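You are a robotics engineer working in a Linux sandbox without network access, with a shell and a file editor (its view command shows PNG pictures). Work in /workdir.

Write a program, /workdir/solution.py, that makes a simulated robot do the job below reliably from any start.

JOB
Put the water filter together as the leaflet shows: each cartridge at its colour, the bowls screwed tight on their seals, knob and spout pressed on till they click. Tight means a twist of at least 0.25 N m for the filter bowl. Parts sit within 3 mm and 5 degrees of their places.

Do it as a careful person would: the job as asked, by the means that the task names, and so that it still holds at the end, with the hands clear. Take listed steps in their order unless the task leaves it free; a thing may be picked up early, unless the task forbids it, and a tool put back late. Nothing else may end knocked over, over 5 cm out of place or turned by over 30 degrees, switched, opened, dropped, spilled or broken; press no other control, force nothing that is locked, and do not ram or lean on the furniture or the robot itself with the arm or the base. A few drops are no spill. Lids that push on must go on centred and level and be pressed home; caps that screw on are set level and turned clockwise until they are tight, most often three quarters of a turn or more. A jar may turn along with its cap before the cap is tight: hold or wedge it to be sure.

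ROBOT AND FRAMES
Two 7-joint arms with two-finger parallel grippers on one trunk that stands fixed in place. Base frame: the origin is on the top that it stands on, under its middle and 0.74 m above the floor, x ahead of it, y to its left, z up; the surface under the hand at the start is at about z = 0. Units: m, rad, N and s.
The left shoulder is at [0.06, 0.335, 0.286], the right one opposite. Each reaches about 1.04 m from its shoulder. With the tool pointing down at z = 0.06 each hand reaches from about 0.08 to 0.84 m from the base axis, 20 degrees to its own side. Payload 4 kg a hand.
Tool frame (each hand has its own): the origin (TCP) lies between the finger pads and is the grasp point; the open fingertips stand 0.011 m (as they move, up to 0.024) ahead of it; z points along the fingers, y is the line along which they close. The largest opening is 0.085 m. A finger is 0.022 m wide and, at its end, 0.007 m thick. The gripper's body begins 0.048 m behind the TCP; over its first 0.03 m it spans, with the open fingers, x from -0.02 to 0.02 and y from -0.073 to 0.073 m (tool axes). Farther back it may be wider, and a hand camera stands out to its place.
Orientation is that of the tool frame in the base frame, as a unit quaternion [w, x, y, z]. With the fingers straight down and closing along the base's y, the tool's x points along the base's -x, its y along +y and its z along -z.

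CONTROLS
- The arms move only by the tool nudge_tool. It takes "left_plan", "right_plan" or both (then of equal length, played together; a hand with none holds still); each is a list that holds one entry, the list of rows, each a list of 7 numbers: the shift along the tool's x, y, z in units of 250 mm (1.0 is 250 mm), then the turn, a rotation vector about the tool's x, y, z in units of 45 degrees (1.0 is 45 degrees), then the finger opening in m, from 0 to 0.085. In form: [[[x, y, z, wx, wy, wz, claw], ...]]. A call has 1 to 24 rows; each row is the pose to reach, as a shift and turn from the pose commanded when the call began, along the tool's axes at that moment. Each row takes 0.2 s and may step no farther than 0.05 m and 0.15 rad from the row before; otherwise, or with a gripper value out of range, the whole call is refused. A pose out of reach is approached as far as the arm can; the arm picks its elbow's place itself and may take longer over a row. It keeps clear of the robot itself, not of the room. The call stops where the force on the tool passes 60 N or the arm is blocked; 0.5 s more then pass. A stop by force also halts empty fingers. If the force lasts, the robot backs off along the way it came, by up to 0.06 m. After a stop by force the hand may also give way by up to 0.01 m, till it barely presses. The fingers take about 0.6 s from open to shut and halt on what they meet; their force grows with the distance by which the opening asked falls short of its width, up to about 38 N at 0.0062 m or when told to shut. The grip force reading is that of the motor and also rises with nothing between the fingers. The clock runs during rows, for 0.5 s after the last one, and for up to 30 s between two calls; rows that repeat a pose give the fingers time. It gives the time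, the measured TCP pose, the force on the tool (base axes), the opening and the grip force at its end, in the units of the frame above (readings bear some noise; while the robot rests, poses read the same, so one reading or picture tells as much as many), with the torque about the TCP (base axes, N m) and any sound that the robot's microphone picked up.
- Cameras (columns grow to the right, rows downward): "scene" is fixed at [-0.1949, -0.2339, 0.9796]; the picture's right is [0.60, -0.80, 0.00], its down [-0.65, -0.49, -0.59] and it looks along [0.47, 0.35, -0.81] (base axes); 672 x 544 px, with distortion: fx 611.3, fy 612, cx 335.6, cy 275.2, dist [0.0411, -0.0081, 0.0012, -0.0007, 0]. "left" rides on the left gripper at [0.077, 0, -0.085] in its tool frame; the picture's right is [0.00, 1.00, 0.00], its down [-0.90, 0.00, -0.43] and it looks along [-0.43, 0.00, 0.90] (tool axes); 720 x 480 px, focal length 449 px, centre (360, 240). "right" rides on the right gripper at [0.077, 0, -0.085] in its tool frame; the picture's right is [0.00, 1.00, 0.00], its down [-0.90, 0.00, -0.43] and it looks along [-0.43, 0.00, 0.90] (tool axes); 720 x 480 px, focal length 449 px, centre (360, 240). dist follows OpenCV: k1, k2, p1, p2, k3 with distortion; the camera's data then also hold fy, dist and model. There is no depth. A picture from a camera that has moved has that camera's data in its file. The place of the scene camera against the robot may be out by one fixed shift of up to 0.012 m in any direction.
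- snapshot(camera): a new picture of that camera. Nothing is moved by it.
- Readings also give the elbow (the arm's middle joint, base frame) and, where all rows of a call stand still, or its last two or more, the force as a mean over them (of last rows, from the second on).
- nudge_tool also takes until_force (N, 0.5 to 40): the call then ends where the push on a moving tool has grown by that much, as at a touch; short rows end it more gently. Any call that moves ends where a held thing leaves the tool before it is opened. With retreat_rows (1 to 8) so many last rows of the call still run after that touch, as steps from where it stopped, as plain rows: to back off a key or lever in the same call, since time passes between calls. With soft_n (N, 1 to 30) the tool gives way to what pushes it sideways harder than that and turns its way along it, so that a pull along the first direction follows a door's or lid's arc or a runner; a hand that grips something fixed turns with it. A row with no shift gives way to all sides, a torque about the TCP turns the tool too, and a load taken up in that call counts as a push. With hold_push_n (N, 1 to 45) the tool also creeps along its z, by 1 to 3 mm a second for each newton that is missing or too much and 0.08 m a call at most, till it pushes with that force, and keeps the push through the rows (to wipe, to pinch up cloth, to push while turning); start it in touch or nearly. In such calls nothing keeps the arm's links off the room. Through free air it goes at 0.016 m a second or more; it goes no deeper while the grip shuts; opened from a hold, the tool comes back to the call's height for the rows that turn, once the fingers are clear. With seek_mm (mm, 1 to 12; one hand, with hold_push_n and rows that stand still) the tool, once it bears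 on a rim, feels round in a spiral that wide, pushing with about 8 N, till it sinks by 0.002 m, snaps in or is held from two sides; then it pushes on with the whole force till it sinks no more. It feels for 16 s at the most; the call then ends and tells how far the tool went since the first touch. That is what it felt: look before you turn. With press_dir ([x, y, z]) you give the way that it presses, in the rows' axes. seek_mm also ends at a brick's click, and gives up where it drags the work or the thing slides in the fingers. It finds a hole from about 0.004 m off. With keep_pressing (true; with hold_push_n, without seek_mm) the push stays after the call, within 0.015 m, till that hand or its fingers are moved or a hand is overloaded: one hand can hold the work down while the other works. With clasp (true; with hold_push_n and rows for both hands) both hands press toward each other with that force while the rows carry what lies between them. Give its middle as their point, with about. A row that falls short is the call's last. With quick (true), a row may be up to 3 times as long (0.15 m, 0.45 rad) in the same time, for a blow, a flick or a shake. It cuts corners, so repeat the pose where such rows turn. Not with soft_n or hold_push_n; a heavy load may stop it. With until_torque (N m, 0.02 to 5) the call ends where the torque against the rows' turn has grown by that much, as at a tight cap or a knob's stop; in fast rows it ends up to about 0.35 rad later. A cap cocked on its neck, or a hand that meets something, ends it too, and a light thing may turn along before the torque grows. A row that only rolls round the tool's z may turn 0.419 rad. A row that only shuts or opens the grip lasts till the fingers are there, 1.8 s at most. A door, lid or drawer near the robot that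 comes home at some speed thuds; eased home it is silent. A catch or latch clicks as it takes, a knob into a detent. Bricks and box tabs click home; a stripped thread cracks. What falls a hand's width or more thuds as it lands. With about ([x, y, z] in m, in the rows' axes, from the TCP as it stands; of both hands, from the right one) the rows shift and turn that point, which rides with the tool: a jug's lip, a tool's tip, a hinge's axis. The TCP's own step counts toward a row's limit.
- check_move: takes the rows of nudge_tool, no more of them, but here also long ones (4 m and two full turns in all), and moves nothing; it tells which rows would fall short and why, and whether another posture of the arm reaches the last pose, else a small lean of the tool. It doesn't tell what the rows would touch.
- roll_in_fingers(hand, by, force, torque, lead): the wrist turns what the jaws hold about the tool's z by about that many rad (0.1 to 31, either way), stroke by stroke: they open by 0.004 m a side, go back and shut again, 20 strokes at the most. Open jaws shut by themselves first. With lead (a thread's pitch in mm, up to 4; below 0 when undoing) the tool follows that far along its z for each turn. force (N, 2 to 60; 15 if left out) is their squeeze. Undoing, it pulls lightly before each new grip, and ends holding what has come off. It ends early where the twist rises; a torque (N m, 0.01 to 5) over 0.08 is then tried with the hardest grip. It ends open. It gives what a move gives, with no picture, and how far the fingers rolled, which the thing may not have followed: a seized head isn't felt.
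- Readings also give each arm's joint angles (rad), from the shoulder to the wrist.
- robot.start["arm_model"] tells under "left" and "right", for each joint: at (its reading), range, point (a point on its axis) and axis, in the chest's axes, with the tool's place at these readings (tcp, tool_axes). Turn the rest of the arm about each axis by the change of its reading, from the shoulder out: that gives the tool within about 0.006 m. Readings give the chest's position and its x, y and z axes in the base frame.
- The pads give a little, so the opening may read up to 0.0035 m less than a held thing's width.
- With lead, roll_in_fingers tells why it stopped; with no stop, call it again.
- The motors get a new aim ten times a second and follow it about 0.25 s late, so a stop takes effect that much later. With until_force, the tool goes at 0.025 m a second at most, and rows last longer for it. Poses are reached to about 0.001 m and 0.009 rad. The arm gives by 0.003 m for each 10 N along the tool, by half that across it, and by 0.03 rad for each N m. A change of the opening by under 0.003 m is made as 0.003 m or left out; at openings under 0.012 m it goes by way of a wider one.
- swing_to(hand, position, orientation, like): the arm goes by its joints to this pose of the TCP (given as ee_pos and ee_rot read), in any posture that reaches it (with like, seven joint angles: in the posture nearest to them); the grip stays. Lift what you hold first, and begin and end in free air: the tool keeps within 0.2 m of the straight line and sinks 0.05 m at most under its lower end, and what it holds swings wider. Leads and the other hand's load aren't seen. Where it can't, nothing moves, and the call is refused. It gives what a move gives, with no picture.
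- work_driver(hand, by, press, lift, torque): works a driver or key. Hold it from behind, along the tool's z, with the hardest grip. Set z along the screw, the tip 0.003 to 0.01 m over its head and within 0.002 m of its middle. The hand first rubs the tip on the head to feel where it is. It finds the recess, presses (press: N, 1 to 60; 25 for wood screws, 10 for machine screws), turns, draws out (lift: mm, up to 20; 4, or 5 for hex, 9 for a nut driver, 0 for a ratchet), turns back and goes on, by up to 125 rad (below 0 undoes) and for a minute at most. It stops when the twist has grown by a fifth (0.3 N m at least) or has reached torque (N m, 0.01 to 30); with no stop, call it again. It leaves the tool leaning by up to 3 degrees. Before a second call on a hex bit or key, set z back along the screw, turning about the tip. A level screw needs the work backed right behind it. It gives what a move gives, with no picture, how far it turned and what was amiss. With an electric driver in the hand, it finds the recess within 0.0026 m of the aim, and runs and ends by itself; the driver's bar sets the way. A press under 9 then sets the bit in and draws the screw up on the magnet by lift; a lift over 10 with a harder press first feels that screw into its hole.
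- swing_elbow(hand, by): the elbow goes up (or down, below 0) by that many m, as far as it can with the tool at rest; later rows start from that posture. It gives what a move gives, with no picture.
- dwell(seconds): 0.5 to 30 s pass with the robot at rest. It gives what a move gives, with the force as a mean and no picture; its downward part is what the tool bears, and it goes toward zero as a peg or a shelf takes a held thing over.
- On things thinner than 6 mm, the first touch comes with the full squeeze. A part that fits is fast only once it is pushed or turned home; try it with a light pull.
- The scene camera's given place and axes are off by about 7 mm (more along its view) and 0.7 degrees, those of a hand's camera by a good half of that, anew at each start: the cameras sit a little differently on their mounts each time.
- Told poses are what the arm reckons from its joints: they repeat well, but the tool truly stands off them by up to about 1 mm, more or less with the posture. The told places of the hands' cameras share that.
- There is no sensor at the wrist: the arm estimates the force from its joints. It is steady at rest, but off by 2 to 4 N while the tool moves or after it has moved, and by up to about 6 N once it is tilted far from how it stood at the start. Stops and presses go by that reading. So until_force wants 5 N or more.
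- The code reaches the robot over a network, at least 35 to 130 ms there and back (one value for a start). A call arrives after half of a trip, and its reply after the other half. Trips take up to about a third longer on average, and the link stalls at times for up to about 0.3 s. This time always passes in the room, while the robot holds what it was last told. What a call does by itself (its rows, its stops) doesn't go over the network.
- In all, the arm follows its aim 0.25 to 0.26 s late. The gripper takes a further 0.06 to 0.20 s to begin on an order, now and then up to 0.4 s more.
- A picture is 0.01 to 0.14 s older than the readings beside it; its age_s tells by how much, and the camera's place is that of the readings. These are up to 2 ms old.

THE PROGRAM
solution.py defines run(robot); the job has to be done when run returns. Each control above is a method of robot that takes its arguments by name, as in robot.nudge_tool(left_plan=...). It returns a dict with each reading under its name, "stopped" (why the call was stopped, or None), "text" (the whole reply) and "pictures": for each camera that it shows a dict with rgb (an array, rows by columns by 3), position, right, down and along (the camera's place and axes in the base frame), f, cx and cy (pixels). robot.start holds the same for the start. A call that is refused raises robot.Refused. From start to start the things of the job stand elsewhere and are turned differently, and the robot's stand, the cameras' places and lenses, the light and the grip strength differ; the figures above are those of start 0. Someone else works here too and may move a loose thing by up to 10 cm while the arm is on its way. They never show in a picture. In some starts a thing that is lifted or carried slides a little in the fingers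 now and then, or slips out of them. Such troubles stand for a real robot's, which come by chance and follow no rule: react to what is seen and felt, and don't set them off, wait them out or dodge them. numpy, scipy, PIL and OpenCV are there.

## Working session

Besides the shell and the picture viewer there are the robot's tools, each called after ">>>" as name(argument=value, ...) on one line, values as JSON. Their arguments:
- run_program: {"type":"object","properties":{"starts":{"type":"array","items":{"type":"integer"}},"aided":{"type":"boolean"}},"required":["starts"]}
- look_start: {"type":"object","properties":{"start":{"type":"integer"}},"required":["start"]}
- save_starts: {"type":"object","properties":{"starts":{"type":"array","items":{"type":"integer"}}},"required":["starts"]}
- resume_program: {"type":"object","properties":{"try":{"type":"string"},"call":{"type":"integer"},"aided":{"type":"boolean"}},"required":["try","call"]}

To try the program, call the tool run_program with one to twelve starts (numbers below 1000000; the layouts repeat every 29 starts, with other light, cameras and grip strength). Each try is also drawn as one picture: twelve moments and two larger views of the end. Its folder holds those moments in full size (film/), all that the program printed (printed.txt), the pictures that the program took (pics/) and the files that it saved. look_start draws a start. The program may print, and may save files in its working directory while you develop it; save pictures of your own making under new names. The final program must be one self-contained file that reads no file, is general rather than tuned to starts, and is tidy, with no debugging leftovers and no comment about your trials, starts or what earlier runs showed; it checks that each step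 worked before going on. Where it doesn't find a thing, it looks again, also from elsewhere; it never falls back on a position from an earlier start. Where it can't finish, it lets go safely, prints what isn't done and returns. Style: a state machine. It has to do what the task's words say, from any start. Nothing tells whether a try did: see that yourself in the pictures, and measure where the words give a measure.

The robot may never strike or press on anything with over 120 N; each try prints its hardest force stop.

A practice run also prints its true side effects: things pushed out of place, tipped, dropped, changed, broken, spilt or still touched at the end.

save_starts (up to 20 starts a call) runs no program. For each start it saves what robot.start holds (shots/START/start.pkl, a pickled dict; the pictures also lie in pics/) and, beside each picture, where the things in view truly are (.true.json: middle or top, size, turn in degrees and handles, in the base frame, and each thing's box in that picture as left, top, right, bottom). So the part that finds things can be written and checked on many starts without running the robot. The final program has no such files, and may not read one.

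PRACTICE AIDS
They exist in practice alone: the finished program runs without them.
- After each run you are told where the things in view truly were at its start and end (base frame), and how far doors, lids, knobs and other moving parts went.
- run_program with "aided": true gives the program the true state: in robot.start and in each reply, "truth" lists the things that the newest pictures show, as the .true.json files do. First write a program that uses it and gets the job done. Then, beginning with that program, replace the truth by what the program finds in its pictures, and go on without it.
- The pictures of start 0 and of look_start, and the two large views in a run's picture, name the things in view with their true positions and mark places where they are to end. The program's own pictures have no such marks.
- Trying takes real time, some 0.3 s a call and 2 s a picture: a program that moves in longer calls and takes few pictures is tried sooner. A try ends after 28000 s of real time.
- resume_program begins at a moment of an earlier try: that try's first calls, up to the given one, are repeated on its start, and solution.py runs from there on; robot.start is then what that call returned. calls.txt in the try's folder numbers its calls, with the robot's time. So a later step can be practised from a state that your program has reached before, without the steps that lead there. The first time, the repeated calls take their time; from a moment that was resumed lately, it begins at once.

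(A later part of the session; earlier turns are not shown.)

```bash
cd /workdir && ls && ls dev | head -100 && cat dev/build.sh && diff <(sh -c 'cat src/*.py') dev/final_066.py | head
```

```text
dev
pics
runs
shots
solution.py
src
start0
view
base.py
build.sh
c1.py
c10.py
c11.py
c2.py
c3.py
c4.py
c5.py
c6.py
c7.py
c8.py
c9.py
col.py
d1.py
data.py
e1.py
e2.py
e3.py
e4.py
e5.py
e6.py
e_a.py
ed.py
f1.py
f2.py
f3.py
f4.py
f5.py
f6.py
f7.py
fake.py
final_057.py
final_066.py
g1.py
g2.py
g3.py
g4.py
g5.py
geo0.py
heads.pkl
hooks.py
k0.pkl
kin.py
lastpics.py
ld.py
m1.py
mc.py
mc2.py
mc3.py
mc4.py
mem.py
montage.py
o_cap.py
o_d1.py
o_d2.py
o_d3.py
o_dr.py
o_drop.py
o_ks.py
o_mix.py
o_noseal.py
o_s.py
o_sd.py
o_seals.py
p1.py
q1.py
q10.py
q11.py
q12.py
q13.py
q2.py
q3.py
q5.py
q6.py
q7.py
q8.py
q9.py
r1.py
r2.py
r3.py
r4.py
r5.py
rp.py
s1.py
s2.py
s3.py
s4.py
s5.py
sb.sh
shape.py
sim.py
t1.py
t2.py
t3.py
t4.py
t5.py
t6.py
v1.py
v2.py
cd /workdir; if [ "$1" = final ]; then cat src/[0-9]*.py > solution.py; else cat src/[0-9]*.py dev/hooks.py $1 > solution.py; fi; python -c "import ast;ast.parse(open('solution.py').read())"; python -m pyflakes solution.py 2>/dev/null | head
```

```bash
cd /workdir && cat src/50_scene.py
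```

```text
# ---------------------------------------------------------------- what is known of the table

SURE, LIKELY = 0.6, 0.43
ELBOW_ROOM = 0.1


class Part:
    """One part: where it is (None while it is lost), whether it sits on the head, and how often it gave trouble."""

    def __init__(self, kind):
        self.kind, self.frame, self.seated, self.troubles = kind, None, False, 0

    @property
    def middle(self):
        return carry(self.frame, self.kind.middle)


class Scene:
    """The things on the table. Hints are places at which a lost part may be, with their merit and its kind."""

    def __init__(self, rig):
        self.rig, self.hints = rig, []
        self.head = self.leaflet = self.board = None
        self.parts = [Part(kind) for kind in [SEAL] * 3 + list(CARTRIDGES.values()) + [BOWL] * 3 + [KNOB, SPOUT]]
        self.spout = self.parts[-1]

    def lose(self, part, place=None):
        self.hints.append((1.0, part.kind, part.middle if place is None else place))
        part.frame, part.seated = None, False

    def lost(self):
        return [part for part in self.parts if part.frame is None]

    def known(self):
        return [part for part in self.parts if part.frame is not None]

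    def wall(self):
        """Whatever may stand behind the leaflet."""
        shoulders = carry(inverse(self.head), [arm.chain.shoulder for arm in self.rig.arms.values()])
        back = max(carry(inverse(self.head), origin(self.leaflet))[1] + 0.12, shoulders[:, 1].max() + ELBOW_ROOM)
        return Block(self.head, [-1.0, back, 0.0], [1.0, back + 0.5, 1.2])

    def unknown_room(self):
        """Before the table is seen: the space above it, and a wall on each side, unless an arm already is there."""
        arms = self.rig.arms.values()
        beside = max(arm.chain.shoulder[1] for arm in arms) + ELBOW_ROOM
        walls = [Block(pose(axes=spin(bearing)), [distance, -1.0, 0.0], [distance + 0.5, 1.0, 1.2])
                 for bearing, distance in ((0.0, 0.68), (np.pi / 2, beside), (-np.pi / 2, beside))]
        return [Block(pose(), [0.1, -1.0, 0.0], [1.2, 1.0, 0.28])] + [
            wall for wall in walls if all(min(arm.hand_gap(arm.tool, [wall]), arm.link_gap(arm.joints, [wall])) > -0.015
                                          for arm in arms)]

    def solids(self, without=None):
        """All that the arms have to keep clear of."""
        if self.leaflet is None:
            return self.unknown_room()
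        solids = [TABLE, self.wall()] + head_solids(self.head) + leaflet_solids(self.leaflet)
        solids += [] if self.board is None else board_solids(self.board)
        for part in self.parts:
            if part is not without and part.frame is not None:
                solids += part.kind.solids(part.frame)
            elif part is not without:
                solids.append(Block(pose(), [-0.1, -1.0, 0.0], [1.2, 1.0, 0.06 + part.kind.length]))
        return solids

    def clutter(self, part, on_head=False):
        """What could hide a part in a picture, or pass for it."""
        on_head = on_head or part.kind is SEAL or part.frame is not None and self.over_head(part.middle)
        others = [other for other in self.known() if other is not part and other.kind is not SEAL]
        return (leaflet_solids(self.leaflet) + ([] if on_head else head_solids(self.head))
                + [solid for other in others for solid in other.kind.solids(other.frame)])

    def over_head(self, point):
        return head_solids(self.head)[0].distance(point * [1, 1, 0]) < 0.005

    def on_boss(self, seal):
        """Whether a seal lies flat round one of the board's bosses."""
        return slant(seal) < 0.14 and min(norm(carry(inverse(self.board), origin(seal)) - boss - SHOULDER * UP)
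                                          for boss in BOSSES) < 0.005

    def in_holder(self, spout):
        """Whether the spout's stem is in the holder, be it only a little way."""
        offset = carry(inverse(self.board), origin(spout)) - HOLDER
        return slant(spout) < 0.5 and norm(offset[:2]) < 0.015 and offset[2] < 0.04

    def borne(self, seal):
        """A seal's frame, lifted out of whatever it lies on."""
        frames, balls = raised(seal, np.arange(0.0, 0.005, 0.0005)), SEAL.balls()
        bearers = [TABLE] + board_solids(self.board) + head_solids(self.head)
        gaps = clearance(carry(frames, balls[:, :3]), balls[:, 3], bearers)
        return frames[np.argmax(gaps > -0.0012)]

    def update(self, views, bar=SURE):
        """Forgets the loose parts that are gone from their places in the views, and takes in those that show."""
        for part in self.known():
            if not part.seated:
                self.follow(part, views)
        kinds = dict.fromkeys(part.kind for part in self.lost() if part.kind is not SPOUT or self.board is not None)
        found = [(merit, kind, frame) for kind in kinds for merit, frame in self.finds(kind, views) if merit > LIKELY]
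        for merit, kind, frame in sorted(found, key=lambda item: -item[0]):
            waiting = [part for part in self.lost() if part.kind is kind]
            if waiting and not self.taken(kind, frame):
                if merit > bar:
                    waiting[0].frame = frame
                else:
                    self.hints.append((merit, kind, carry(frame, kind.middle)))
        if self.board is None:
            self.take_in_board(views)

    def follow(self, part, views):
        kind, clutter = part.kind, self.clutter(part)
        views = [view for view in views if in_sight(view, kind, part.frame, clutter) > 0.8]
        upright_spout = kind is SPOUT and slant(part.frame) < 0.5
        if views and not upright_spout and (before := likeness(views, kind, part.frame, clutter)) < 0.7:
            merit, frame = appraise(views, kind, part.frame, clutter)
            if merit < LIKELY:
                self.lose(part)
            elif likeness(views, kind, frame, clutter) > before + 0.15:
                part.frame = frame

    def finds(self, kind, views):
        """The merits and the frames of all that looks like such a part on the table."""
        clutter, cells = self.clutter(Part(kind), on_head=kind.layer != "grey"), self.cells()
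        starts = rough_poses(views, kind, clutter)
        if kind is KNOB and self.board is not None:
            for floor, top in ((DECK, head_solids(self.head)[0]), (BOARD_TOP, board_solids(self.board)[0])):
                starts += [start for start in rough_poses(views, kind, clutter, floor)
                           if top.distance(carry(start, kind.middle) * [1, 1, 0]) < 0.002]
        if kind is SPOUT:
            for upright in (self.board @ IN_HOLDER, self.head @ pose(SOCKET + HANDLING[SPOUT].home * UP)):
                starts += list(upright @ SPINS[::2])
        found = [(merit, frame) for merit, frame in candidates(views, kind, starts, clutter)
                 if norm((cells - carry(frame, kind.middle))[:, :2]).min() < 0.06]
        if kind is SPOUT and len(views) > 1 and not any(merit > SURE for merit, _ in found):
            found += candidates(views, kind, tumbled(views, clutter, self.solids(self.spout)), clutter)
        return [or_leaning(views, kind, merit, frame, clutter) if 0.3 < merit < SURE else (merit, frame)
                for merit, frame in found]

    def taken(self, kind, frame):
        """Whether a known part of the same colour already fills that place."""
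        return any(norm(part.middle - carry(frame, kind.middle)) < max(kind.radius, part.kind.radius) + 0.012
                   or clearance(carry(frame, kind.core), 0.0, part.kind.solids(part.frame)) < -0.005
                   for part in self.known() if part.kind.layer == kind.layer)

    def doubt(self):
        """A lost part may have been taken for another of its colour, so those count as lost too."""
        layers = {part.kind.layer for part in self.lost()}
        for part in self.known():
            if not part.seated and part.kind.layer in layers and part.kind not in (SEAL, SPOUT):
                self.lose(part)

    def take_in_board(self, views):
        """The spout first stands in its holder on the board, under the seals."""
        self.board = find_board(views, [part.frame for part in self.known() if part.kind is SEAL])
        if self.board is not None:
            self.spout.frame = self.board @ IN_HOLDER

    def follow_board(self, views):
        """The light board is easily shifted, and the spout goes with it."""
        clutter = self.clutter(Part(BOWL))
        board, share = max((fit_board(views, self.board, clutter, reach) for reach in (0.004, 0.016)),
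                           key=lambda item: item[1])
        if share > 0.55:
            if self.in_holder(self.spout.frame):
                self.spout.frame = board @ inverse(self.board) @ self.spout.frame
            self.board = board

    def stretch(self, points):
        """How far points are from the nearer shoulder."""
        return np.min([norm(points - arm.chain.shoulder) for arm in self.rig.arms.values()], axis=0)

    def cells(self):
        """Places all over the table at which a part could be."""
        x, y = np.meshgrid(np.arange(-0.48, 0.67, 0.06), np.arange(-0.48, 0.4, 0.06))
        cells = carry(self.head, np.column_stack([x.ravel(), y.ravel(), np.full(x.size, 0.03)]))
        return cells[(self.stretch(cells) < 1.04) & (cells[:, 0] > -0.06) & (self.wall().distance(cells) > 0)]

    def surroundings(self, part):
        """All that stands on the table besides a part, the robot's own feet included."""
        return self.solids(part)[1:] + MAST + [arm.chain.pedestal() for arm in self.rig.arms.values()]

    def free_spots(self, part, near, count):
        """Bare places on the table, round the head and near a point, where a part can be put down."""
        x, y = np.meshgrid(np.arange(-0.3, 0.46, 0.04), np.arange(-0.24, 0.13, 0.04))
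        spots = carry(self.head, np.column_stack([x.ravel(), y.ravel(), 0 * x.ravel()]))
        needed = 0.03 + max(part.kind.length / 2, part.kind.radius)
        gap = clearance(spots[:, None] + 0.02 * UP, 0.0, self.surroundings(part), care=needed + 0.03)
        way, chosen = norm(spots - origin(self.head)) + norm(spots - near), []
        for i in np.argsort(0.1 * way + 0.1 * ramp(self.stretch(spots), 0.6, 0.8) - gap):
            if gap[i] > needed and spots[i, 0] > 0.15 and all(norm(spots[i] - spot) > 0.1 for spot in chosen):
                chosen.append(spots[i])
        return chosen[:count]

    def ways_out(self, part):
        """Level shifts that take a part into the open, the best first; last, those on which it is turned aside."""
        shifts = np.concatenate([length * axis(self.head @ SPINS, 0) for length in (0.04, 0.08, 0.16, 0.24)])
        frames, balls = shifted(part.frame, shifts[:, None] * np.linspace(0.0, 1.0, 13)[:, None]), part.kind.balls()
        gaps = clearance(carry(frames, balls[:, :3]), balls[:, 3], self.surroundings(part), care=0.03)
        rub = np.maximum(min(gaps[0, 0], 0.0) - 0.003 - gaps.min(axis=1), 0.0)
        useful = (rub < 0.012) & (gaps[:, -1] > min(gaps[0, 0] + 0.008, 0.025))
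        remote = ramp(self.stretch(part.middle + shifts), 0.65, 1.05)
        cost = 8 * (norm(shifts) + remote) - 150 * gaps[:, -1] - 30 * gaps.mean(axis=1) + 10000 * rub
        return shifts[useful][np.argsort(cost[useful])]
```

```bash
cd /workdir && cat src/60_job.py
```

```text
# ---------------------------------------------------------------- the job

SURVEY = [((0.38, 0.28, 0.62), (0.32, 0.34, 0.0)), ((0.36, 0.08, 0.58), (0.3, 0.0, 0.0)),
          ((0.5, 0.2, 0.62), (0.62, 0.12, 0.0)), ((0.45, 0.27, 0.6), (0.6, 0.45, 0.0))]
RESTS = [(1.4, 0.48), (0.7, 0.52), (0.0, 0.5), (-0.1, 0.5), (-0.2, 0.5), (-0.35, 0.52)]
FAR_LOOKS = [(0.04, 0.36, 0.1), (0.06, 0.36, 0.35)]
NEAR_LOOKS = [(0.15, 0.15, 0.35), (0.15, 0.15, 0.35), (0.0, 0.17, 0.35), (-0.05, 0.17, 0.6)]
TIGHT = 0.55
MOST_TRIES = 12


class Step:
    """One line of the leaflet: a kind of part and its place on the head."""

    def __init__(self, name, kind, place):
        self.name, self.kind, self.place = name, kind, place
        self.part, self.done, self.tries, self.clicks = None, False, 0, 0


class Job:
    """A state machine: each state is a method that returns the next one. A setback leads to recover."""

    def __init__(self, robot):
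        self.rig = Rig(robot)
        self.arms = list(self.rig.arms.values())
        self.scene = Scene(self.rig)
        self.views, self.head_views, self.heads, self.steps, self.unseen = [], {}, {}, [], None
        self.rough = list(self.arms)
        self.step = self.move = None
        self.setbacks = 0

    def run(self):
        state = self.survey
        while state:
            try:
                state = state()
            except Setback as setback:
                print(f"Setback in {state.__name__}: {setback}.")
                self.setbacks += 1
                if self.step:
                    self.step.part.troubles += 1
                if isinstance(setback, Slip):
                    self.dropped()
                state = self.recover if self.setbacks < 60 else self.finish

    def dropped(self):
        """A part that has slipped out over its place may have fallen into it; any other is lost."""
        part, move = self.step.part, self.move
        held = move.arm.tool @ inverse(move.grasp)
        self.scene.lose(part, carry(held, part.kind.middle) * [1, 1, 0])
        if self.on_head(held) and self.on_head(move.target) and part.kind is not SPOUT:
            part.frame, part.seated = move.target, True

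    # ------------------------------------------------------------ getting about

    def park(self, arm):
        """Puts an arm up and out of the other's way."""
        solids, outward = self.scene.solids(), np.sign(arm.chain.shoulder[1])
        for bearing, height in RESTS:
            foot = pose(arm.chain.shoulder * [1, 1, 0], spin(outward * bearing))
            rest = foot @ pose([0.32, 0.0, height], spin(np.pi) @ DOWNWARD)
            if not arm.parked and arm.hand_gap(rest, solids) > 0.02:
                arm.parked = arm.travel(rest, solids)
        if not arm.parked:
            raise Setback(f"the {arm.name} arm finds no way to a resting place")

    def go(self, arm, goal, without=None):
        self.park(arm.other)
        if not arm.travel(goal, self.scene.solids(without)):
            raise Setback(f"the {arm.name} hand has no clear way")

    def look(self, arms, target, distance, slant_wanted, earlier=(), variety=0.0):
        """A picture of a point by the first arm that can take one, from another side than the earlier ones.

        What the other hand holds is seen from its side, along the line on which the fingers close.
        """
        solids, holders = self.scene.solids(), [arm for arm in self.arms if len(arm.load)]
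        cameras, slants, spans = viewpoints(target, distance)
        wish = 2 * np.abs(slants - slant_wanted) + 2 * (spans / distance - 1)
        sights = unit(origin(cameras) - target)
        if earlier:
            aside = [np.arccos(np.clip(sights @ unit(origin(view.camera) - target), -1, 1)) for view in earlier]
            turned = [apart(cameras, view.camera)[1] for view in earlier]
            wish += 4 * ramp(np.min(aside, axis=0), 0.5, 0.0) + variety * ramp(np.min(turned, axis=0), 1.2, 0.0)
        for holder in holders:
            solids = solids + holder.chain.solids(holder.joints)
            wish += 5 * (1 - np.abs(sights @ axis(holder.tool, 1)))
        hiding = [solid for solid in solids + MAST if solid.distance(target) > 0.012 and solid.bound < 0.5]
        lines = target + sights[:, None] * np.linspace(0.04, distance, 8)[:, None]
        wish += 4 * ramp(clearance(lines, 0.0, hiding), 0.03, 0.0)
        tools = cameras @ inverse(CAMERA_MOUNT)
        for arm in arms:
            strain, postures = arm.strain(tools[:, None], solids, FULL_OPENING, margin=0.02 + 0.02 * len(holders))
            cost = wish + strain + 0.2 * np.abs(postures - arm.joints).sum(axis=1)
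            for i in np.argsort(cost)[:min(6, np.isfinite(cost).sum())]:
                if not holders:
                    self.park(arm.other)
                arm.opening = FULL_OPENING
                if arm.travel(tools[i], solids):
                    return arm.snapshot()
        raise Setback("no camera can be brought to see the place")

    def handiest(self, *points):
        """The arms, the one that reaches the points more easily first."""
        def cost(arm):
            stretch = max(abs(norm((point - arm.chain.shoulder)[:2]) - 0.36) for point in points)
            return stretch + 0.06 * arm.parked + 0.3 * self.rig.whim * self.rig.chance.random()

        return sorted(self.arms, key=cost)

    def withdraw(self, arm, height):
        """Lifts a hand straight up, or else back along its fingers."""
        if arm.tool[2, 3] < height:
            solids, rise = self.scene.solids(self.step and self.step.part), height - arm.tool[2, 3]
            for goal in (raised(arm.tool, rise), backed(arm.tool, min(rise, 0.08))):
                path = between(arm.tool, goal, np.linspace(0.0, 1.0, 6))
                gaps = arm.hand_gap(path, solids)
                if gaps.min() > min(gaps[0], 0.004) - 0.002 and arm.passable(path):
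                    arm.slide(goal)
                    return

    def spot(self, arm, height=0.0):
        """The present step's place on the head, as this arm measures it."""
        return self.heads[arm] @ pose(self.step.place + height * UP)

    # ------------------------------------------------------------ states that take stock

    def survey(self):
        """Pictures from high up, until they show the head and the leaflet."""
        scene, arms = self.scene, sorted(self.arms, key=lambda arm: -abs(arm.tool[1, 3]))
        scene.head = scene.leaflet = None
        for number, stop in enumerate(SURVEY):
            for arm in arms:
                side = [1, np.sign(arm.chain.shoulder[1]), 1]
                if number:
                    arm.other.travel(camera_over(*(np.array(SURVEY[0]) * side * [1, -1, 1])), scene.solids())
                if arm.travel(camera_over(*(np.array(stop) * side)), scene.solids()):
                    self.views.append(arm.snapshot())
                if number and (head := find_head(self.views)) is not None:
                    scene.head, scene.leaflet = head, find_leaflet(self.views, head)
                    if scene.leaflet is not None:
                        return self.take_stock
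        raise Setback("the head and the leaflet were not both found")

    def calibrate(self, arm, stops):
        """A hand looks at the head from several sides, which tells where the head is and how the camera sits."""
        views = self.head_views.setdefault(arm, [])
        for x, distance, tilt in stops:
            try:
                views.append(self.look([arm], carry(self.scene.head, [x, 0.0, 0.05]), distance, tilt, views, 3.0))
            except Setback as setback:
                print(f"The {arm.name} hand leaves out a look at the head: {setback}.")
        if len(views) < 2:
            raise Setback(f"the {arm.name} camera can't be brought to see the head")
        head = self.heads.get(arm, fit(views[:1], HEAD_STAGES, self.scene.head, FLAT_PLAY)[0])
        for _ in range(2):
            head, share = fit(views, HEAD_STAGES, pose(origin(head) * [1, 1, 0], head[:3, :3]),
                              [0.01, 0.01, 0.0002, 0.0, 0.0, 0.03], calibrate=True)
        if share < 0.65:
            views.clear()
            raise Setback(f"the {arm.name} camera's pictures of the head don't agree")
        self.heads[arm] = self.scene.head = head
        return views

    def take_stock(self):
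        """Reads the necks' colours, lists the steps, and notes the parts that the pictures so far show."""
        for arm in self.handiest(origin(self.scene.head)):
            self.views += self.calibrate(arm, FAR_LOOKS)
        colours = neck_colours(self.views, self.scene.head)
        if colours is None:
            raise Setback("the necks' colours can't be told")
        necks = sorted(colours, key=lambda colour: -norm(carry(self.scene.head, colours[colour])))
        self.steps = [Step(f"{kind.name} at the {colour} neck", kind, colours[colour])
                      for kinds in ([SEAL] * 3, [CARTRIDGES[colour] for colour in necks], [BOWL] * 3)
                      for kind, colour in zip(kinds, necks)]
        self.steps += [Step("knob", KNOB, STEM), Step("spout", SPOUT, SOCKET)]
        self.scene.update(self.views)
        self.unseen = self.scene.cells()
        for view in self.views:
            self.unseen = self.unseen[~view.shows(self.unseen, 0.06)]
        self.views.clear()
        return self.search

    def search(self):
        """Looks for the lost parts: from two sides where there is a hint of one, else all over the table."""
        scene = self.scene
        last = max(scene.hints, key=lambda hint: hint[0], default=(0.0, None, origin(scene.head)))[2]
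        for number, tilt in enumerate((0.15, 0.5, 0.3)):
            if number == 1:
                scene.doubt()
            self.rig.whim = float(number)
            unseen, self.unseen, visited = scene.cells() if self.unseen is None else self.unseen, None, []
            while scene.lost() and len(unseen):
                wanted = [part.kind for part in scene.lost()]
                hints = [(merit, place) for merit, kind, place in scene.hints
                         if kind in wanted and all(norm(place - other) > 0.05 for other in visited)]
                if hints:
                    target, looks = max(hints, key=lambda hint: hint[0])[1], [(0.32, tilt), (0.32, 0.6)]
                    visited.append(target)
                else:
                    company = (norm(unseen[:, None] - unseen) < 0.15).sum(axis=1)
                    target, looks = unseen[np.argmax(company - 45 * norm(unseen - last))], [(0.4, tilt)]
                unseen, views = unseen[norm(unseen - target) > 0.08], []
                with contextlib.suppress(Setback):
                    for distance, slant_wanted in looks:
                        views.append(self.look(self.handiest(target), target, distance, slant_wanted, views))
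                        unseen = unseen[~views[-1].shows(unseen, 0.06)]
                if views:
                    scene.update(views, SURE - 0.05 * number)
        self.rig.whim = 0.0
        return self.finish if scene.lost() else self.choose

    def look_closer(self):
        """Once all that stands on the table is known, a hand can go near the head and measure finely."""
        arm = min(self.rough, key=lambda arm: arm.parked)
        self.calibrate(arm, NEAR_LOOKS).clear()
        self.rough.remove(arm)
        return self.choose

    def choose(self):
        """Takes up the first step that is not done, with the nearest loose part of its kind."""
        if self.scene.lost():
            return self.search
        self.scene.hints.clear()
        if self.rough:
            return self.look_closer
        step = next((step for step in self.steps if not step.done), None)
        if step is None or step.tries >= MOST_TRIES:
            return self.finish
        self.step, self.rig.whim = step, min(0.5 * max(step.tries - 1, 0), 2.0)
        step.tries += 1
        if step.part and step.part.seated:
            return self.check
        place = carry(self.scene.head, step.place)
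        step.part = min((part for part in self.scene.parts if part.kind is step.kind and not part.seated),
                        key=lambda part: norm(part.middle - place) + 0.3 * part.troubles - 0.7 * (part is step.part))
        return self.examine

    def examine(self):
        """Measures the part from two sides, or from more while the pictures leave a doubt."""
        scene, part, kind = self.scene, self.step.part, self.step.kind
        arms, views, place = self.handiest(part.middle, carry(scene.head, self.step.place)), [], part.middle
        for tilt in (0.2, 0.6, 0.7, 0.45):
            views.append(self.look(arms, part.middle, 0.24 + kind.length / 2, tilt, views))
            scene.update(views[-1:])
            if scene.lost() or norm(part.middle - place) > 0.025:
                return self.choose
            if len(views) > 1:
                if kind in (SEAL, SPOUT):
                    scene.follow_board(views)
                merit, frame, sure = measure(views, kind, part.frame, scene.clutter(part))
                part.frame = scene.borne(frame) if kind is SEAL else frame
                if sure and merit > SURE:
                    break
        if merit < LIKELY:
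            scene.lose(part)
            raise Setback(f"the pictures of the {kind.name} don't agree")
        return self.loosen if kind is SEAL and scene.on_boss(part.frame) else self.plan

    # ------------------------------------------------------------ states that move a part

    def approach(self, arm, frame, grasp, opening, deeper=0.0):
        """Brings the open fingers round a part, after a last look at it; returns its frame."""
        part, kind = self.step.part, self.step.kind
        arm.opening = opening
        self.go(arm, backed(frame @ grasp, APPROACH[-1]))
        view, clutter = arm.snapshot(), self.scene.clutter(part)
        if in_sight(view, kind, frame, clutter) > 0.35:
            if (offset := offset_from(view, kind, frame, clutter)) is None:
                raise Setback(f"the {kind.name} is not where it was")
            frame = part.frame = shifted(frame, offset)
        arm.settle(backed(frame @ grasp, APPROACH[-1] - 0.01))
        if arm.feel(backed(frame @ grasp, -deeper)) > 0.004 + deeper:
            raise Setback(f"the fingers met something on their way to the {kind.name}")
        if self.rig.reading["stopped"]:
            arm.slide(backed(arm.tool, 0.001))
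        return frame

    def loosen(self):
        """A seal hugs its boss too closely to be pinched, so it is first rocked half off."""
        part = self.step.part
        flat = pose(origin(part.frame) * [1, 1, 0] + SHOULDER * UP)
        paths, costs = prying(flat, self.scene.board)
        poses = np.concatenate([backed(paths[:, 0], APPROACH[:0:-1]), paths, raised(paths[:, -1:], 0.04)], axis=1)
        solids, options = self.scene.solids(part), []
        for arm in self.arms:
< truncated lines 287-345 >
...ift)
            costs += arm.strain(paths, solids, 0.0)[0]
            path = paths[np.argmin(costs)]
            if np.isfinite(costs.min()) and arm.has_way(arm.tool, path[0], self.scene.solids()):
                break
        else:
            raise Setback(f"no hand can get at the {part.kind.name}")
        arm.opening = 0.0
        self.go(arm, path[0])
        if 0.002 < arm.feel(raised(path[1], -0.012)) < 0.024:
            arm.play(raised(path[1:-1], arm.tool[2, 3] - path[1, 2, 3] - 0.003), 0.005)
            part.frame = shifted(part.frame, shift)
        arm.slide(raised(arm.tool, 0.05), 0.015)
        return self.choose

    def has_way(self, move, solids):
        """Whether the hand would get to the part, and on with it."""
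        arm, kind = move.arm, self.step.kind
        grasp, opening = move.source @ move.grasp, arm.opening
        arm.opening = HANDLING[kind].opening
        able = arm.has_way(arm.tool, backed(grasp, APPROACH[-1]), solids + kind.solids(move.source))
        arm.load = held_balls(kind, move.grasp)
        able = able and arm.has_way(raised(grasp, move.lift), raised(move.target @ move.grasp, move.drop), solids)
        arm.opening, arm.load = opening, NO_LOAD
        return able

    def holds(self, arm):
        return np.abs(arm.width - HANDLING[self.step.kind].widths).min() < 0.0035

    def grips(self, arm):
        """Shuts the fingers; returns whether they have met the part."""
        arm.grip(HANDLING[self.step.kind].widths[0] - 0.009)
        return self.holds(arm)

    def pick(self):
        move, kind = self.move, self.step.kind
        arm, handling = move.arm, HANDLING[kind]
        frame = self.approach(arm, move.source, move.grasp, handling.opening, 0.003 * (kind is SEAL))
        if not self.grips(arm):
            raise Setback(f"the fingers closed to {arm.width:.3f} m, which is not the {kind.name}")
        move.grasp = centred(inverse(frame) @ arm.tool, move.grasp)
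        arm.load = held_balls(kind, move.grasp)
        lifted, self.step.clicks = raised(arm.tool, move.lift), self.rig.clicks
        if kind is SPOUT and self.scene.in_holder(frame):
            self.draw_out(arm, drawing(frame, 0.03) @ move.grasp)
        arm.arrive(arm.slide(lifted, 0.015), lifted)
        return self.bring

    def draw_out(self, arm, path):
        """Takes the spout out of its holder, and sees that the board stays behind."""
        arm.settle(path[0])
        arm.arrive(arm.play(path, 0.004), path[-1])
        if hangs(arm.snapshot(), self.scene.board, 0.03):
            arm.play(path[::-1], 0.004)
            self.let_go(arm)
            raise Setback("the board came up with the spout")

    def bring(self):
        move, kind, arm = self.move, self.step.kind, self.move.arm
        if self.on_head(move.target):
            move.target = self.heads[arm] @ inverse(self.scene.head) @ move.target
        self.go(arm, raised(move.target @ move.grasp, move.drop), self.step.part)
        if not self.holds(arm):
            arm.load = NO_LOAD
            raise Slip(f"the {kind.name} is no longer in the fingers")
        return self.lower

    def on_head(self, frame):
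        return norm((origin(frame) - carry(self.scene.head, self.step.place))[:2]) < 0.01

    def side_view(self, arm, frame):
        """The other hand's picture of what a hand holds, in the holder's measure of the room; None if there is none."""
        with contextlib.suppress(Setback):
            view = self.look([arm.other], carry(frame, 0.04 * UP), 0.27, 0.85)
            view.move(self.heads[arm] @ inverse(self.heads[arm.other]))
            return view
        return None

    def measure_hold(self, arm, picked, from_aside):
        """The hand's pose in the held part's frame, as the pictures show it."""
        kind, held, views = self.step.kind, arm.tool @ inverse(picked), [arm.snapshot()]
        if from_aside and (view := self.side_view(arm, held)):
            views.append(view)
        seen = inverse(fit_in_hand(views, arm.tool, kind, held, self.move.source @ picked)) @ arm.tool
        return seen if kind is SEAL else centred(seen, picked)

    def sink(self, arm, goal):
        """Lowers the held part until it bears on something; returns whether that is at the goal's height."""
        kind, height = self.step.kind, arm.feel(raised(goal, -0.012)) - 0.012
        if height > HANDLING[kind].slack and kind in (KNOB, SPOUT) and self.on_head(self.move.target):
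            arm.push(10, seek_mm=4)
            height = arm.tool[2, 3] - goal[2, 3]
        return -0.008 < height < HANDLING[kind].slack

    def lower(self):
        """Measures how the part sits in the fingers, lowers it until it rests, and lets go."""
        move, part, kind, arm = self.move, self.step.part, self.step.kind, self.move.arm
        picked = move.grasp
        for number, aside in enumerate((0.0, 0.0, 0.0025, -0.0025)):
            move.grasp = self.measure_hold(arm, picked, kind is SPOUT or number)
            goal = move.target @ move.grasp
            goal = shifted(goal, aside * unit(np.cross(axis(goal, 1), UP)))
            hover = raised(goal, move.drop + 0.01 - HOVER)
            if arm.hand_gap(np.stack([hover, goal]), self.scene.solids(part), load=NO_LOAD).min() < -0.006:
                raise Setback(f"the {kind.name} has slid too far in the fingers")
            arm.settle(hover)
            if self.sink(arm, goal):
                break
            arm.settle(raised(goal, move.drop))
        else:
            raise Setback(f"the {kind.name} does not go down into its place")
        part.frame, part.seated = move.target, self.on_head(move.target)
        if kind is SPOUT and part.seated:
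            ready = apart(move.target, self.spot(arm) @ GOOSENECK)[1] < 0.05 and move.grasp[2, 3] > 0.11
            part.seated = ready and self.press(arm)
        self.let_go(arm)
        if kind is SEAL and self.grips(arm):
            return self.shed
        return self.check if part.seated else self.choose

    def shed(self):
        """A seal can cling to the inner finger. It is then levered off against the table, more steeply each time."""
        arm, part, grasp = self.move.arm, self.step.part, self.move.grasp
        part.seated = False
        for tip in (0.12, 0.2, 0.3, 0.4):
            arm.load, held = held_balls(SEAL, grasp), arm.tool @ inverse(grasp)
            goal = self.over_table(arm, pose(origin(held), spin(heading(axis(held, 0))) @ lean(-tip)))
            if goal is None:
                raise Setback("the seal clings to a finger")
            arm.settle(raised(goal, 0.003))
            arm.load = NO_LOAD
            arm.grip(HANDLING[SEAL].opening)
            arm.feel(raised(goal, -0.006 - 2 * SEAL.radius * tip))
            self.let_go(arm)
            if not self.grips(arm):
                break
        self.scene.lose(part, origin(goal @ inverse(grasp)))
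        return self.choose

    def over_table(self, arm, held):
        """Brings the held part, tilted as in that frame, over a bare place; returns the tool's pose down there."""
        part, kind, solids = self.step.part, self.step.kind, self.scene.solids(self.step.part)
        spots = self.scene.free_spots(part, origin(held), 8)
        for frame, spot in itertools.product(pose(axes=spin([0.0, 1.2, -1.2])) @ held, spots):
            goal = kind.set_on(frame, spot) @ self.move.grasp
            roomy = arm.hand_gap(goal, solids[1:], HANDLING[kind].opening) > 0.008
            if roomy and arm.travel(raised(goal, 0.035), solids):
                return goal
        return None

    def let_go(self, arm):
        arm.load = NO_LOAD
        arm.grip(HANDLING[self.step.kind].opening + 0.005 * (self.step.kind is SEAL))
        arm.slide(backed(arm.tool, APPROACH[-1]), 0.02)

    # ------------------------------------------------------------ states that make a part fast

    def check(self):
        """Sees that the part sits at its place; one that doesn't is loose again, or lost."""
        step, part, kind = self.step, self.step.part, self.step.kind
        if kind is BOWL:
            return self.screw
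        home, views = self.scene.head @ pose(step.place + HANDLING[kind].home * UP) @ GOOSENECK, []
        clutter = self.scene.clutter(part, on_head=True)
        for tilt in (0.3, 0.55):
            arms, distance = self.handiest(origin(home)), 0.21 + kind.length / 2
            views.append(self.look(arms, carry(home, kind.middle), distance, tilt, views))
            home = self.spot(views[-1].arm, HANDLING[kind].home) @ GOOSENECK
            if sits(views[-1], kind, home, clutter):
                part.frame, step.done = home, kind is not KNOB
                return self.snap_on if kind is KNOB else self.choose
        frame, share = max((refit(views, kind, raised(home, rise), 0.007, clutter) for rise in (0.0, 0.01, 0.02)),
                           key=lambda item: item[1])
        self.scene.lose(part, origin(home))
        part.frame = frame if share > 0.5 else None
        raise Setback(f"the {step.name} does not sit right")

    def over_place(self, height, opening):
        """Brings a hand upright over the step's place, to that height of its TCP; returns the arm and its pose."""
        solids, options = self.scene.solids(), []
        for arm in self.arms:
            tools = self.spot(arm, height) @ SPINS @ pose(axes=DOWNWARD)
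            strain, postures = arm.strain(raised(tools[:, None], np.array([0.0, -0.01, 0.03])),
                                          self.scene.solids(self.step.part), opening)
            way = np.abs(postures - arm.joints).sum(axis=1)
            cost = strain + 0.15 * way + 0.2 * np.abs(postures[:, 6]) + 0.6 * arm.parked
            options += [(cost[i], arm, tools[i]) for i in np.flatnonzero(np.isfinite(cost))]
        for _, arm, tool in sorted(options, key=lambda option: option[0])[:8]:
            self.park(arm.other)
            arm.opening = opening
            if arm.travel(raised(tool, 0.03), solids):
                return arm, tool
        raise Setback(f"no hand gets upright over the {self.step.name}")

    def top_at(self, arm, tool, expected):
        """Feels with the shut fingertips for the top of what is at the step's place."""
        level = self.spot(arm)[2, 3] + fingertip(0.0)
        arm.settle(raised(tool, level + expected + 0.016 - tool[2, 3]))
        arm.grip(0.0)
        arm.feel(raised(tool, level + expected - 0.008 - tool[2, 3]))
        return arm.tool[2, 3] - level

    def screw(self):
        """Turns the bowl down from above until it is tight, and feels that it has gone all the way."""
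        step, handling = self.step, HANDLING[BOWL]
        arm, tool = self.over_place(handling.seat[2, 3] + 0.089, handling.opening + 0.006)
        there = arm.feel(tool) < 0.004 and self.grips(arm)
        arm.grip(handling.opening + 0.006)
        if not there:
            self.scene.lose(step.part)
            raise Setback("the bowl is not on its neck")
        tight = False
        for _ in range(4):
            reply = arm.command("roll_in_fingers", hand=arm.name, by=12, force=20, torque=TIGHT, lead=3)
            if tight := "twist" in str(reply["stopped"]):
                break
        arm.opening = handling.opening
        arm.slide(raised(arm.tool, 0.045))
        home = handling.home + BOWL.length
        top = self.top_at(arm, pose(origin(tool), spin(heading(-axis(arm.tool, 0))) @ DOWNWARD), home)
        arm.slide(raised(arm.tool, 0.03))
        if not tight or abs(top - home) > 0.0022:
            print(f"The {step.name} is not tight; its top stands {top - home:.4f} m high.")
            return self.unscrew
        step.part.frame, step.done = self.spot(arm, handling.home), True
        return self.choose

    def unscrew(self):
        """Undoes a bowl that has not gone home, and sets it level on its thread again."""
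        handling = HANDLING[BOWL]
        arm, tool = self.over_place(handling.seat[2, 3] + 0.083, handling.opening + 0.006)
        arm.feel(tool)
        arm.command("roll_in_fingers", hand=arm.name, by=-26, force=30, lead=-3)
        self.grips(arm)
        level = pose([*origin(tool)[:2], arm.tool[2, 3]], spin(heading(-axis(arm.tool, 0))) @ DOWNWARD)
        arm.slide(raised(level, 0.006), 0.004)
        arm.feel(raised(level, -0.012))
        self.let_go(arm)
        return self.choose

    def press(self, arm):
        """Pushes straight down, harder and harder; returns whether the part has clicked home."""
        for force in (12, 18, 24, 30, 37, 45, 45):
            if self.rig.clicks == self.step.clicks:
                arm.push(force)
        if self.rig.clicks == self.step.clicks:
            arm.slide(raised(arm.tool, -0.017), 0.002)
        return self.rig.clicks > self.step.clicks

    def snap_on(self):
        home = HANDLING[KNOB].home + KNOB.length
        arm, tool = self.over_place(home + fingertip(0.0) + 0.012, 0.0)
        if abs(self.top_at(arm, tool, home) - home) > 0.004:
            self.scene.lose(self.step.part)
            raise Setback("the knob is not on its stem")
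        self.step.done = self.press(arm)
        arm.slide(raised(arm.tool, 0.04))
        return self.choose

    # ------------------------------------------------------------ states that end something

    def recover(self):
        """Puts down what is held, gets the hands up, and goes on from what is known."""
        for arm in self.arms:
            if len(arm.load):
                self.put_down(arm)
            elif not arm.parked and self.step:
                arm.grip(max(arm.opening, HANDLING[self.step.kind].opening))
            self.withdraw(arm, 0.2)
        return self.choose if self.steps else self.survey if self.scene.leaflet is None else self.take_stock

    def put_down(self, arm):
        """Sets the held part on a bare place of the table, as it hangs in the hand."""
        part, kind = self.step.part, self.step.kind
        if not part.seated:
            if (goal := self.over_table(arm, arm.tool @ inverse(self.move.grasp))) is not None:
                arm.feel(raised(goal, -0.015))
            self.scene.lose(part, carry(arm.tool @ inverse(self.move.grasp), kind.middle) * [1, 1, 0])
        self.let_go(arm)

    def finish(self):
        """Gets the hands clear and tells what is left."""
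        for arm in self.arms:
            try:
                if len(arm.load):
                    self.put_down(arm)
                self.withdraw(arm, 0.2)
                self.park(arm)
            except Setback as setback:
                print(f"The {arm.name} hand stays where it is: {setback}.")
        undone = [step.name for step in self.steps if not step.done] if self.steps else ["the whole assembly"]
        undone += [f"finding the {part.kind.name}" for part in self.scene.lost() if self.steps]
        print("Not done: " + ", ".join(undone) + "." if undone else "The water filter is put together.")


def run(robot):
    Job(robot).run()
```

```bash
cd /workdir && cat dev/z6.py; cat dev/rp.py; ls runs | tail -20; cat runs/067_start526/printed.txt | head -50
```

```text
from rp import *
rig=rig_for('/workdir/runs/071_start526'); F=raw_views('067_start526',rig); V=[view(rig,f) for f in F[:31]]
print([(i,v.name) for i,v in enumerate(V)])
s=Scene(rig); s.head=find_head(V[:3]); s.leaflet=find_leaflet(V[:3],s.head); heads={}
def cal(views):
    a=views[0].arm; head=heads.get(a,fit(views[:1],HEAD_STAGES,s.head,FLAT_PLAY)[0])
    for _ in range(2): head,share=fit(views,HEAD_STAGES,pose(origin(head)*[1,1,0],head[:3,:3]),[0.01,0.01,0.0002,0,0,.03],calibrate=True)
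    heads[a]=s.head=head; print(a.name,(origin(head)*1000).round(1),share,(origin(a.lens)*1000).round(1))
cal(V[3:5]); cal(V[5:7]); s.update(V[:7])
bd=lambda b:((carry(b,[.032,0,0])*1000).round(1),np.degrees(heading(axis(b,0))).round(1))
print([(p.kind.name,(p.middle*1000).round()) for p in s.known() if p.kind in(SEAL,SPOUT)],bd(s.board))
pickle.dump((s.head,s.leaflet,s.board),open('/tmp/s.pkl','wb'))
# views of an unlogged try, from its saved pictures
from data import *
import json
def raw_views(d,rig):
    out=[]
    for f in sorted(glob.glob('/workdir/runs/%s/pics/*.png'%d)):
        n=os.path.basename(f)[:-4]
        if n.startswith('000'): continue
        out.append(f)
    return out
def view(rig,f):
    n=os.path.basename(f)[:-4]; hand=n.split('_')[1]; J=json.load(open(f[:-4]+'.json')); rgb=cv2.cvtColor(cv2.imread(f),cv2.COLOR_BGR2RGB)
    v=View({**J,'rgb':rgb},rig.arms[hand]); v.tool=v.told@inverse(CAMERA_MOUNT); v.robot=v.robot[:len(MAST)+1]; v.raw=rgb; v.name=n; return v
066_start513
066_start514
066_start515
066_start516
067_start517
067_start518
067_start519
067_start520
067_start521
067_start522
067_start523
067_start524
067_start525
067_start526
067_start527
067_start528
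068_start522
069_start522
070_start526
071_start526
Setback in pick: the fingers met something on their way to the seal.
Setback in pick: the fingers met something on their way to the seal.
Setback in pick: the fingers met something on their way to the seal.
Setback in pick: the fingers met something on their way to the seal.
Setback in pick: the fingers met something on their way to the seal.
Setback in pick: the fingers met something on their way to the seal.
Setback in examine: the right arm finds no way to a resting place.
The water filter is put together.
```

```bash
cd /workdir && sh dev/build.sh final && cmp solution.py dev/final_066.py && echo same; sed -n 280,350p src/60_job.py; ls runs/067_start526/pics | grep png | head -70 | tr '\n' ' '
```

```text
same
        """A seal hugs its boss too closely to be pinched, so it is first rocked half off."""
        part = self.step.part
        flat = pose(origin(part.frame) * [1, 1, 0] + SHOULDER * UP)
        paths, costs = prying(flat, self.scene.board)
        poses = np.concatenate([backed(paths[:, 0], APPROACH[:0:-1]), paths, raised(paths[:, -1:], 0.04)], axis=1)
        solids, options = self.scene.solids(part), []
        for arm in self.arms:
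            strain, postures = arm.strain(poses, solids, 0.07)
            cost = costs + strain + 0.1 * np.abs(postures - arm.joints).sum(axis=1) + 0.4 * arm.parked
            options += [(cost[i], arm, paths[i]) for i in np.flatnonzero(np.isfinite(cost))]
        for _, arm, path in sorted(options, key=lambda option: option[0])[:30]:
            grasp = inverse(flat) @ path[0]
            if (next(self.onto_head(self.scene.borne(path[-1] @ inverse(grasp))), None)
                    and arm.has_way(arm.tool, backed(path[0], APPROACH[-1]), self.scene.solids())):
                break
        else:
            raise Setback("no hand can get at the seal")
        path = self.approach(arm, flat, grasp, 0.07) @ inverse(flat) @ path
        arm.settle(path[0])
        arm.grip(0.063)
        arm.grip(0.055)
        arm.nudge(path[1:])
        arm.grip(0.068)
        arm.slide(raised(arm.tool, 0.04))
        part.frame = path[-1] @ inverse(grasp)
        return self.examine

    def onto_head(self, frame, any_turn=False):
        """The moves that bring the part from a frame to its place; the spout's gooseneck has to end over the knob."""
        step, handling = self.step, HANDLING[self.step.kind]
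        turns = GOOSENECK[None] if step.kind is SPOUT and not any_turn else SPINS
        targets = self.scene.head @ pose(step.place) @ turns @ handling.seat
        drop, dearest = handling.entry + HOVER - handling.seat[2, 3], SHIFTING if any_turn else STANDING
        return moves(self.arms, step.kind, frame, targets, drop, self.scene.solids(step.part), dearest)

    def plan(self):
        """Finds a move onto the head, or one to a place from which there is such a move, or else to any bare place."""
        kind, part, solids = self.step.kind, self.step.part, self.scene.solids(self.step.part)

        def by_the_way():
            if kind is SPOUT:
                yield from itertools.islice(self.onto_head(part.frame, any_turn=True), 6)
            spots = self.scene.free_spots(part, part.middle, 6)
            for spot in spots:
                for frame in shifted(kind.stagings, spot):
                    ways = moves(self.arms, kind, part.frame, alike(kind, frame), 0.05, solids)
                    ways = list(itertools.islice(ways, 2))
                    if ways and next(self.onto_head(frame, any_turn=kind is SPOUT), None):
                        yield from ways
            for spot in spots:
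                frames = SPINS[::2] @ alike(kind, part.frame)[0]
                frames = np.array([kind.set_on(frame, spot + 0.004 * UP) for frame in frames])
                yield from itertools.islice(moves(self.arms, kind, part.frame, frames, 0.05, solids), 3)

        for self.move in itertools.chain(itertools.islice(self.onto_head(part.frame), 12), by_the_way()):
            if self.has_way(self.move, solids):
                return self.pick
        if kind is SEAL or kind is SPOUT and slant(part.frame) < 1.0:
            raise Setback(f"no hand can bring the {kind.name} to its place")
        return self.drag

    def drag(self):
        """A part that lies too tightly for any hold is drawn into the open under the shut fingertips."""
        part, solids = self.step.part, self.scene.solids(self.step.part)
        for shift, arm in itertools.product(self.scene.ways_out(part)[:12], self.handiest(part.middle)):
            paths, costs = dragging(part.kind, part.frame, shift)
            costs += arm.strain(paths, solids, 0.0)[0]
            path = paths[np.argmin(costs)]
            if np.isfinite(costs.min()) and arm.has_way(arm.tool, path[0], self.scene.solids()):
                break
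        else:
000_left.png 000_right.png 000_scene.png 005_right.png 010_left.png 020_right.png 028_left.png 032_left.png 039_right.png 043_right.png 047_right.png 051_right.png 058_left.png 061_left.png 065_left.png 068_left.png 071_left.png 074_left.png 082_right.png 085_right.png 088_right.png 092_right.png 101_left.png 104_left.png 113_right.png 128_left.png 131_left.png 139_right.png 153_left.png 156_left.png 164_right.png 174_right.png 176_right.png 181_right.png 195_left.png 197_left.png 204_right.png 215_right.png 218_right.png 220_right.png 231_right.png 234_right.png 237_right.png 261_left.png 264_left.png 273_right.png 283_right.png 298_left.png 301_left.png 304_left.png 313_right.png 332_left.png 335_left.png 344_right.png 354_right.png 369_left.png 372_left.png 375_left.png 378_left.png 388_right.png 407_left.png 410_left.png 416_right.png 425_right.png 436_right.png 439_right.png 444_left.png 447_left.png 450_left.png 459_left.png 
```

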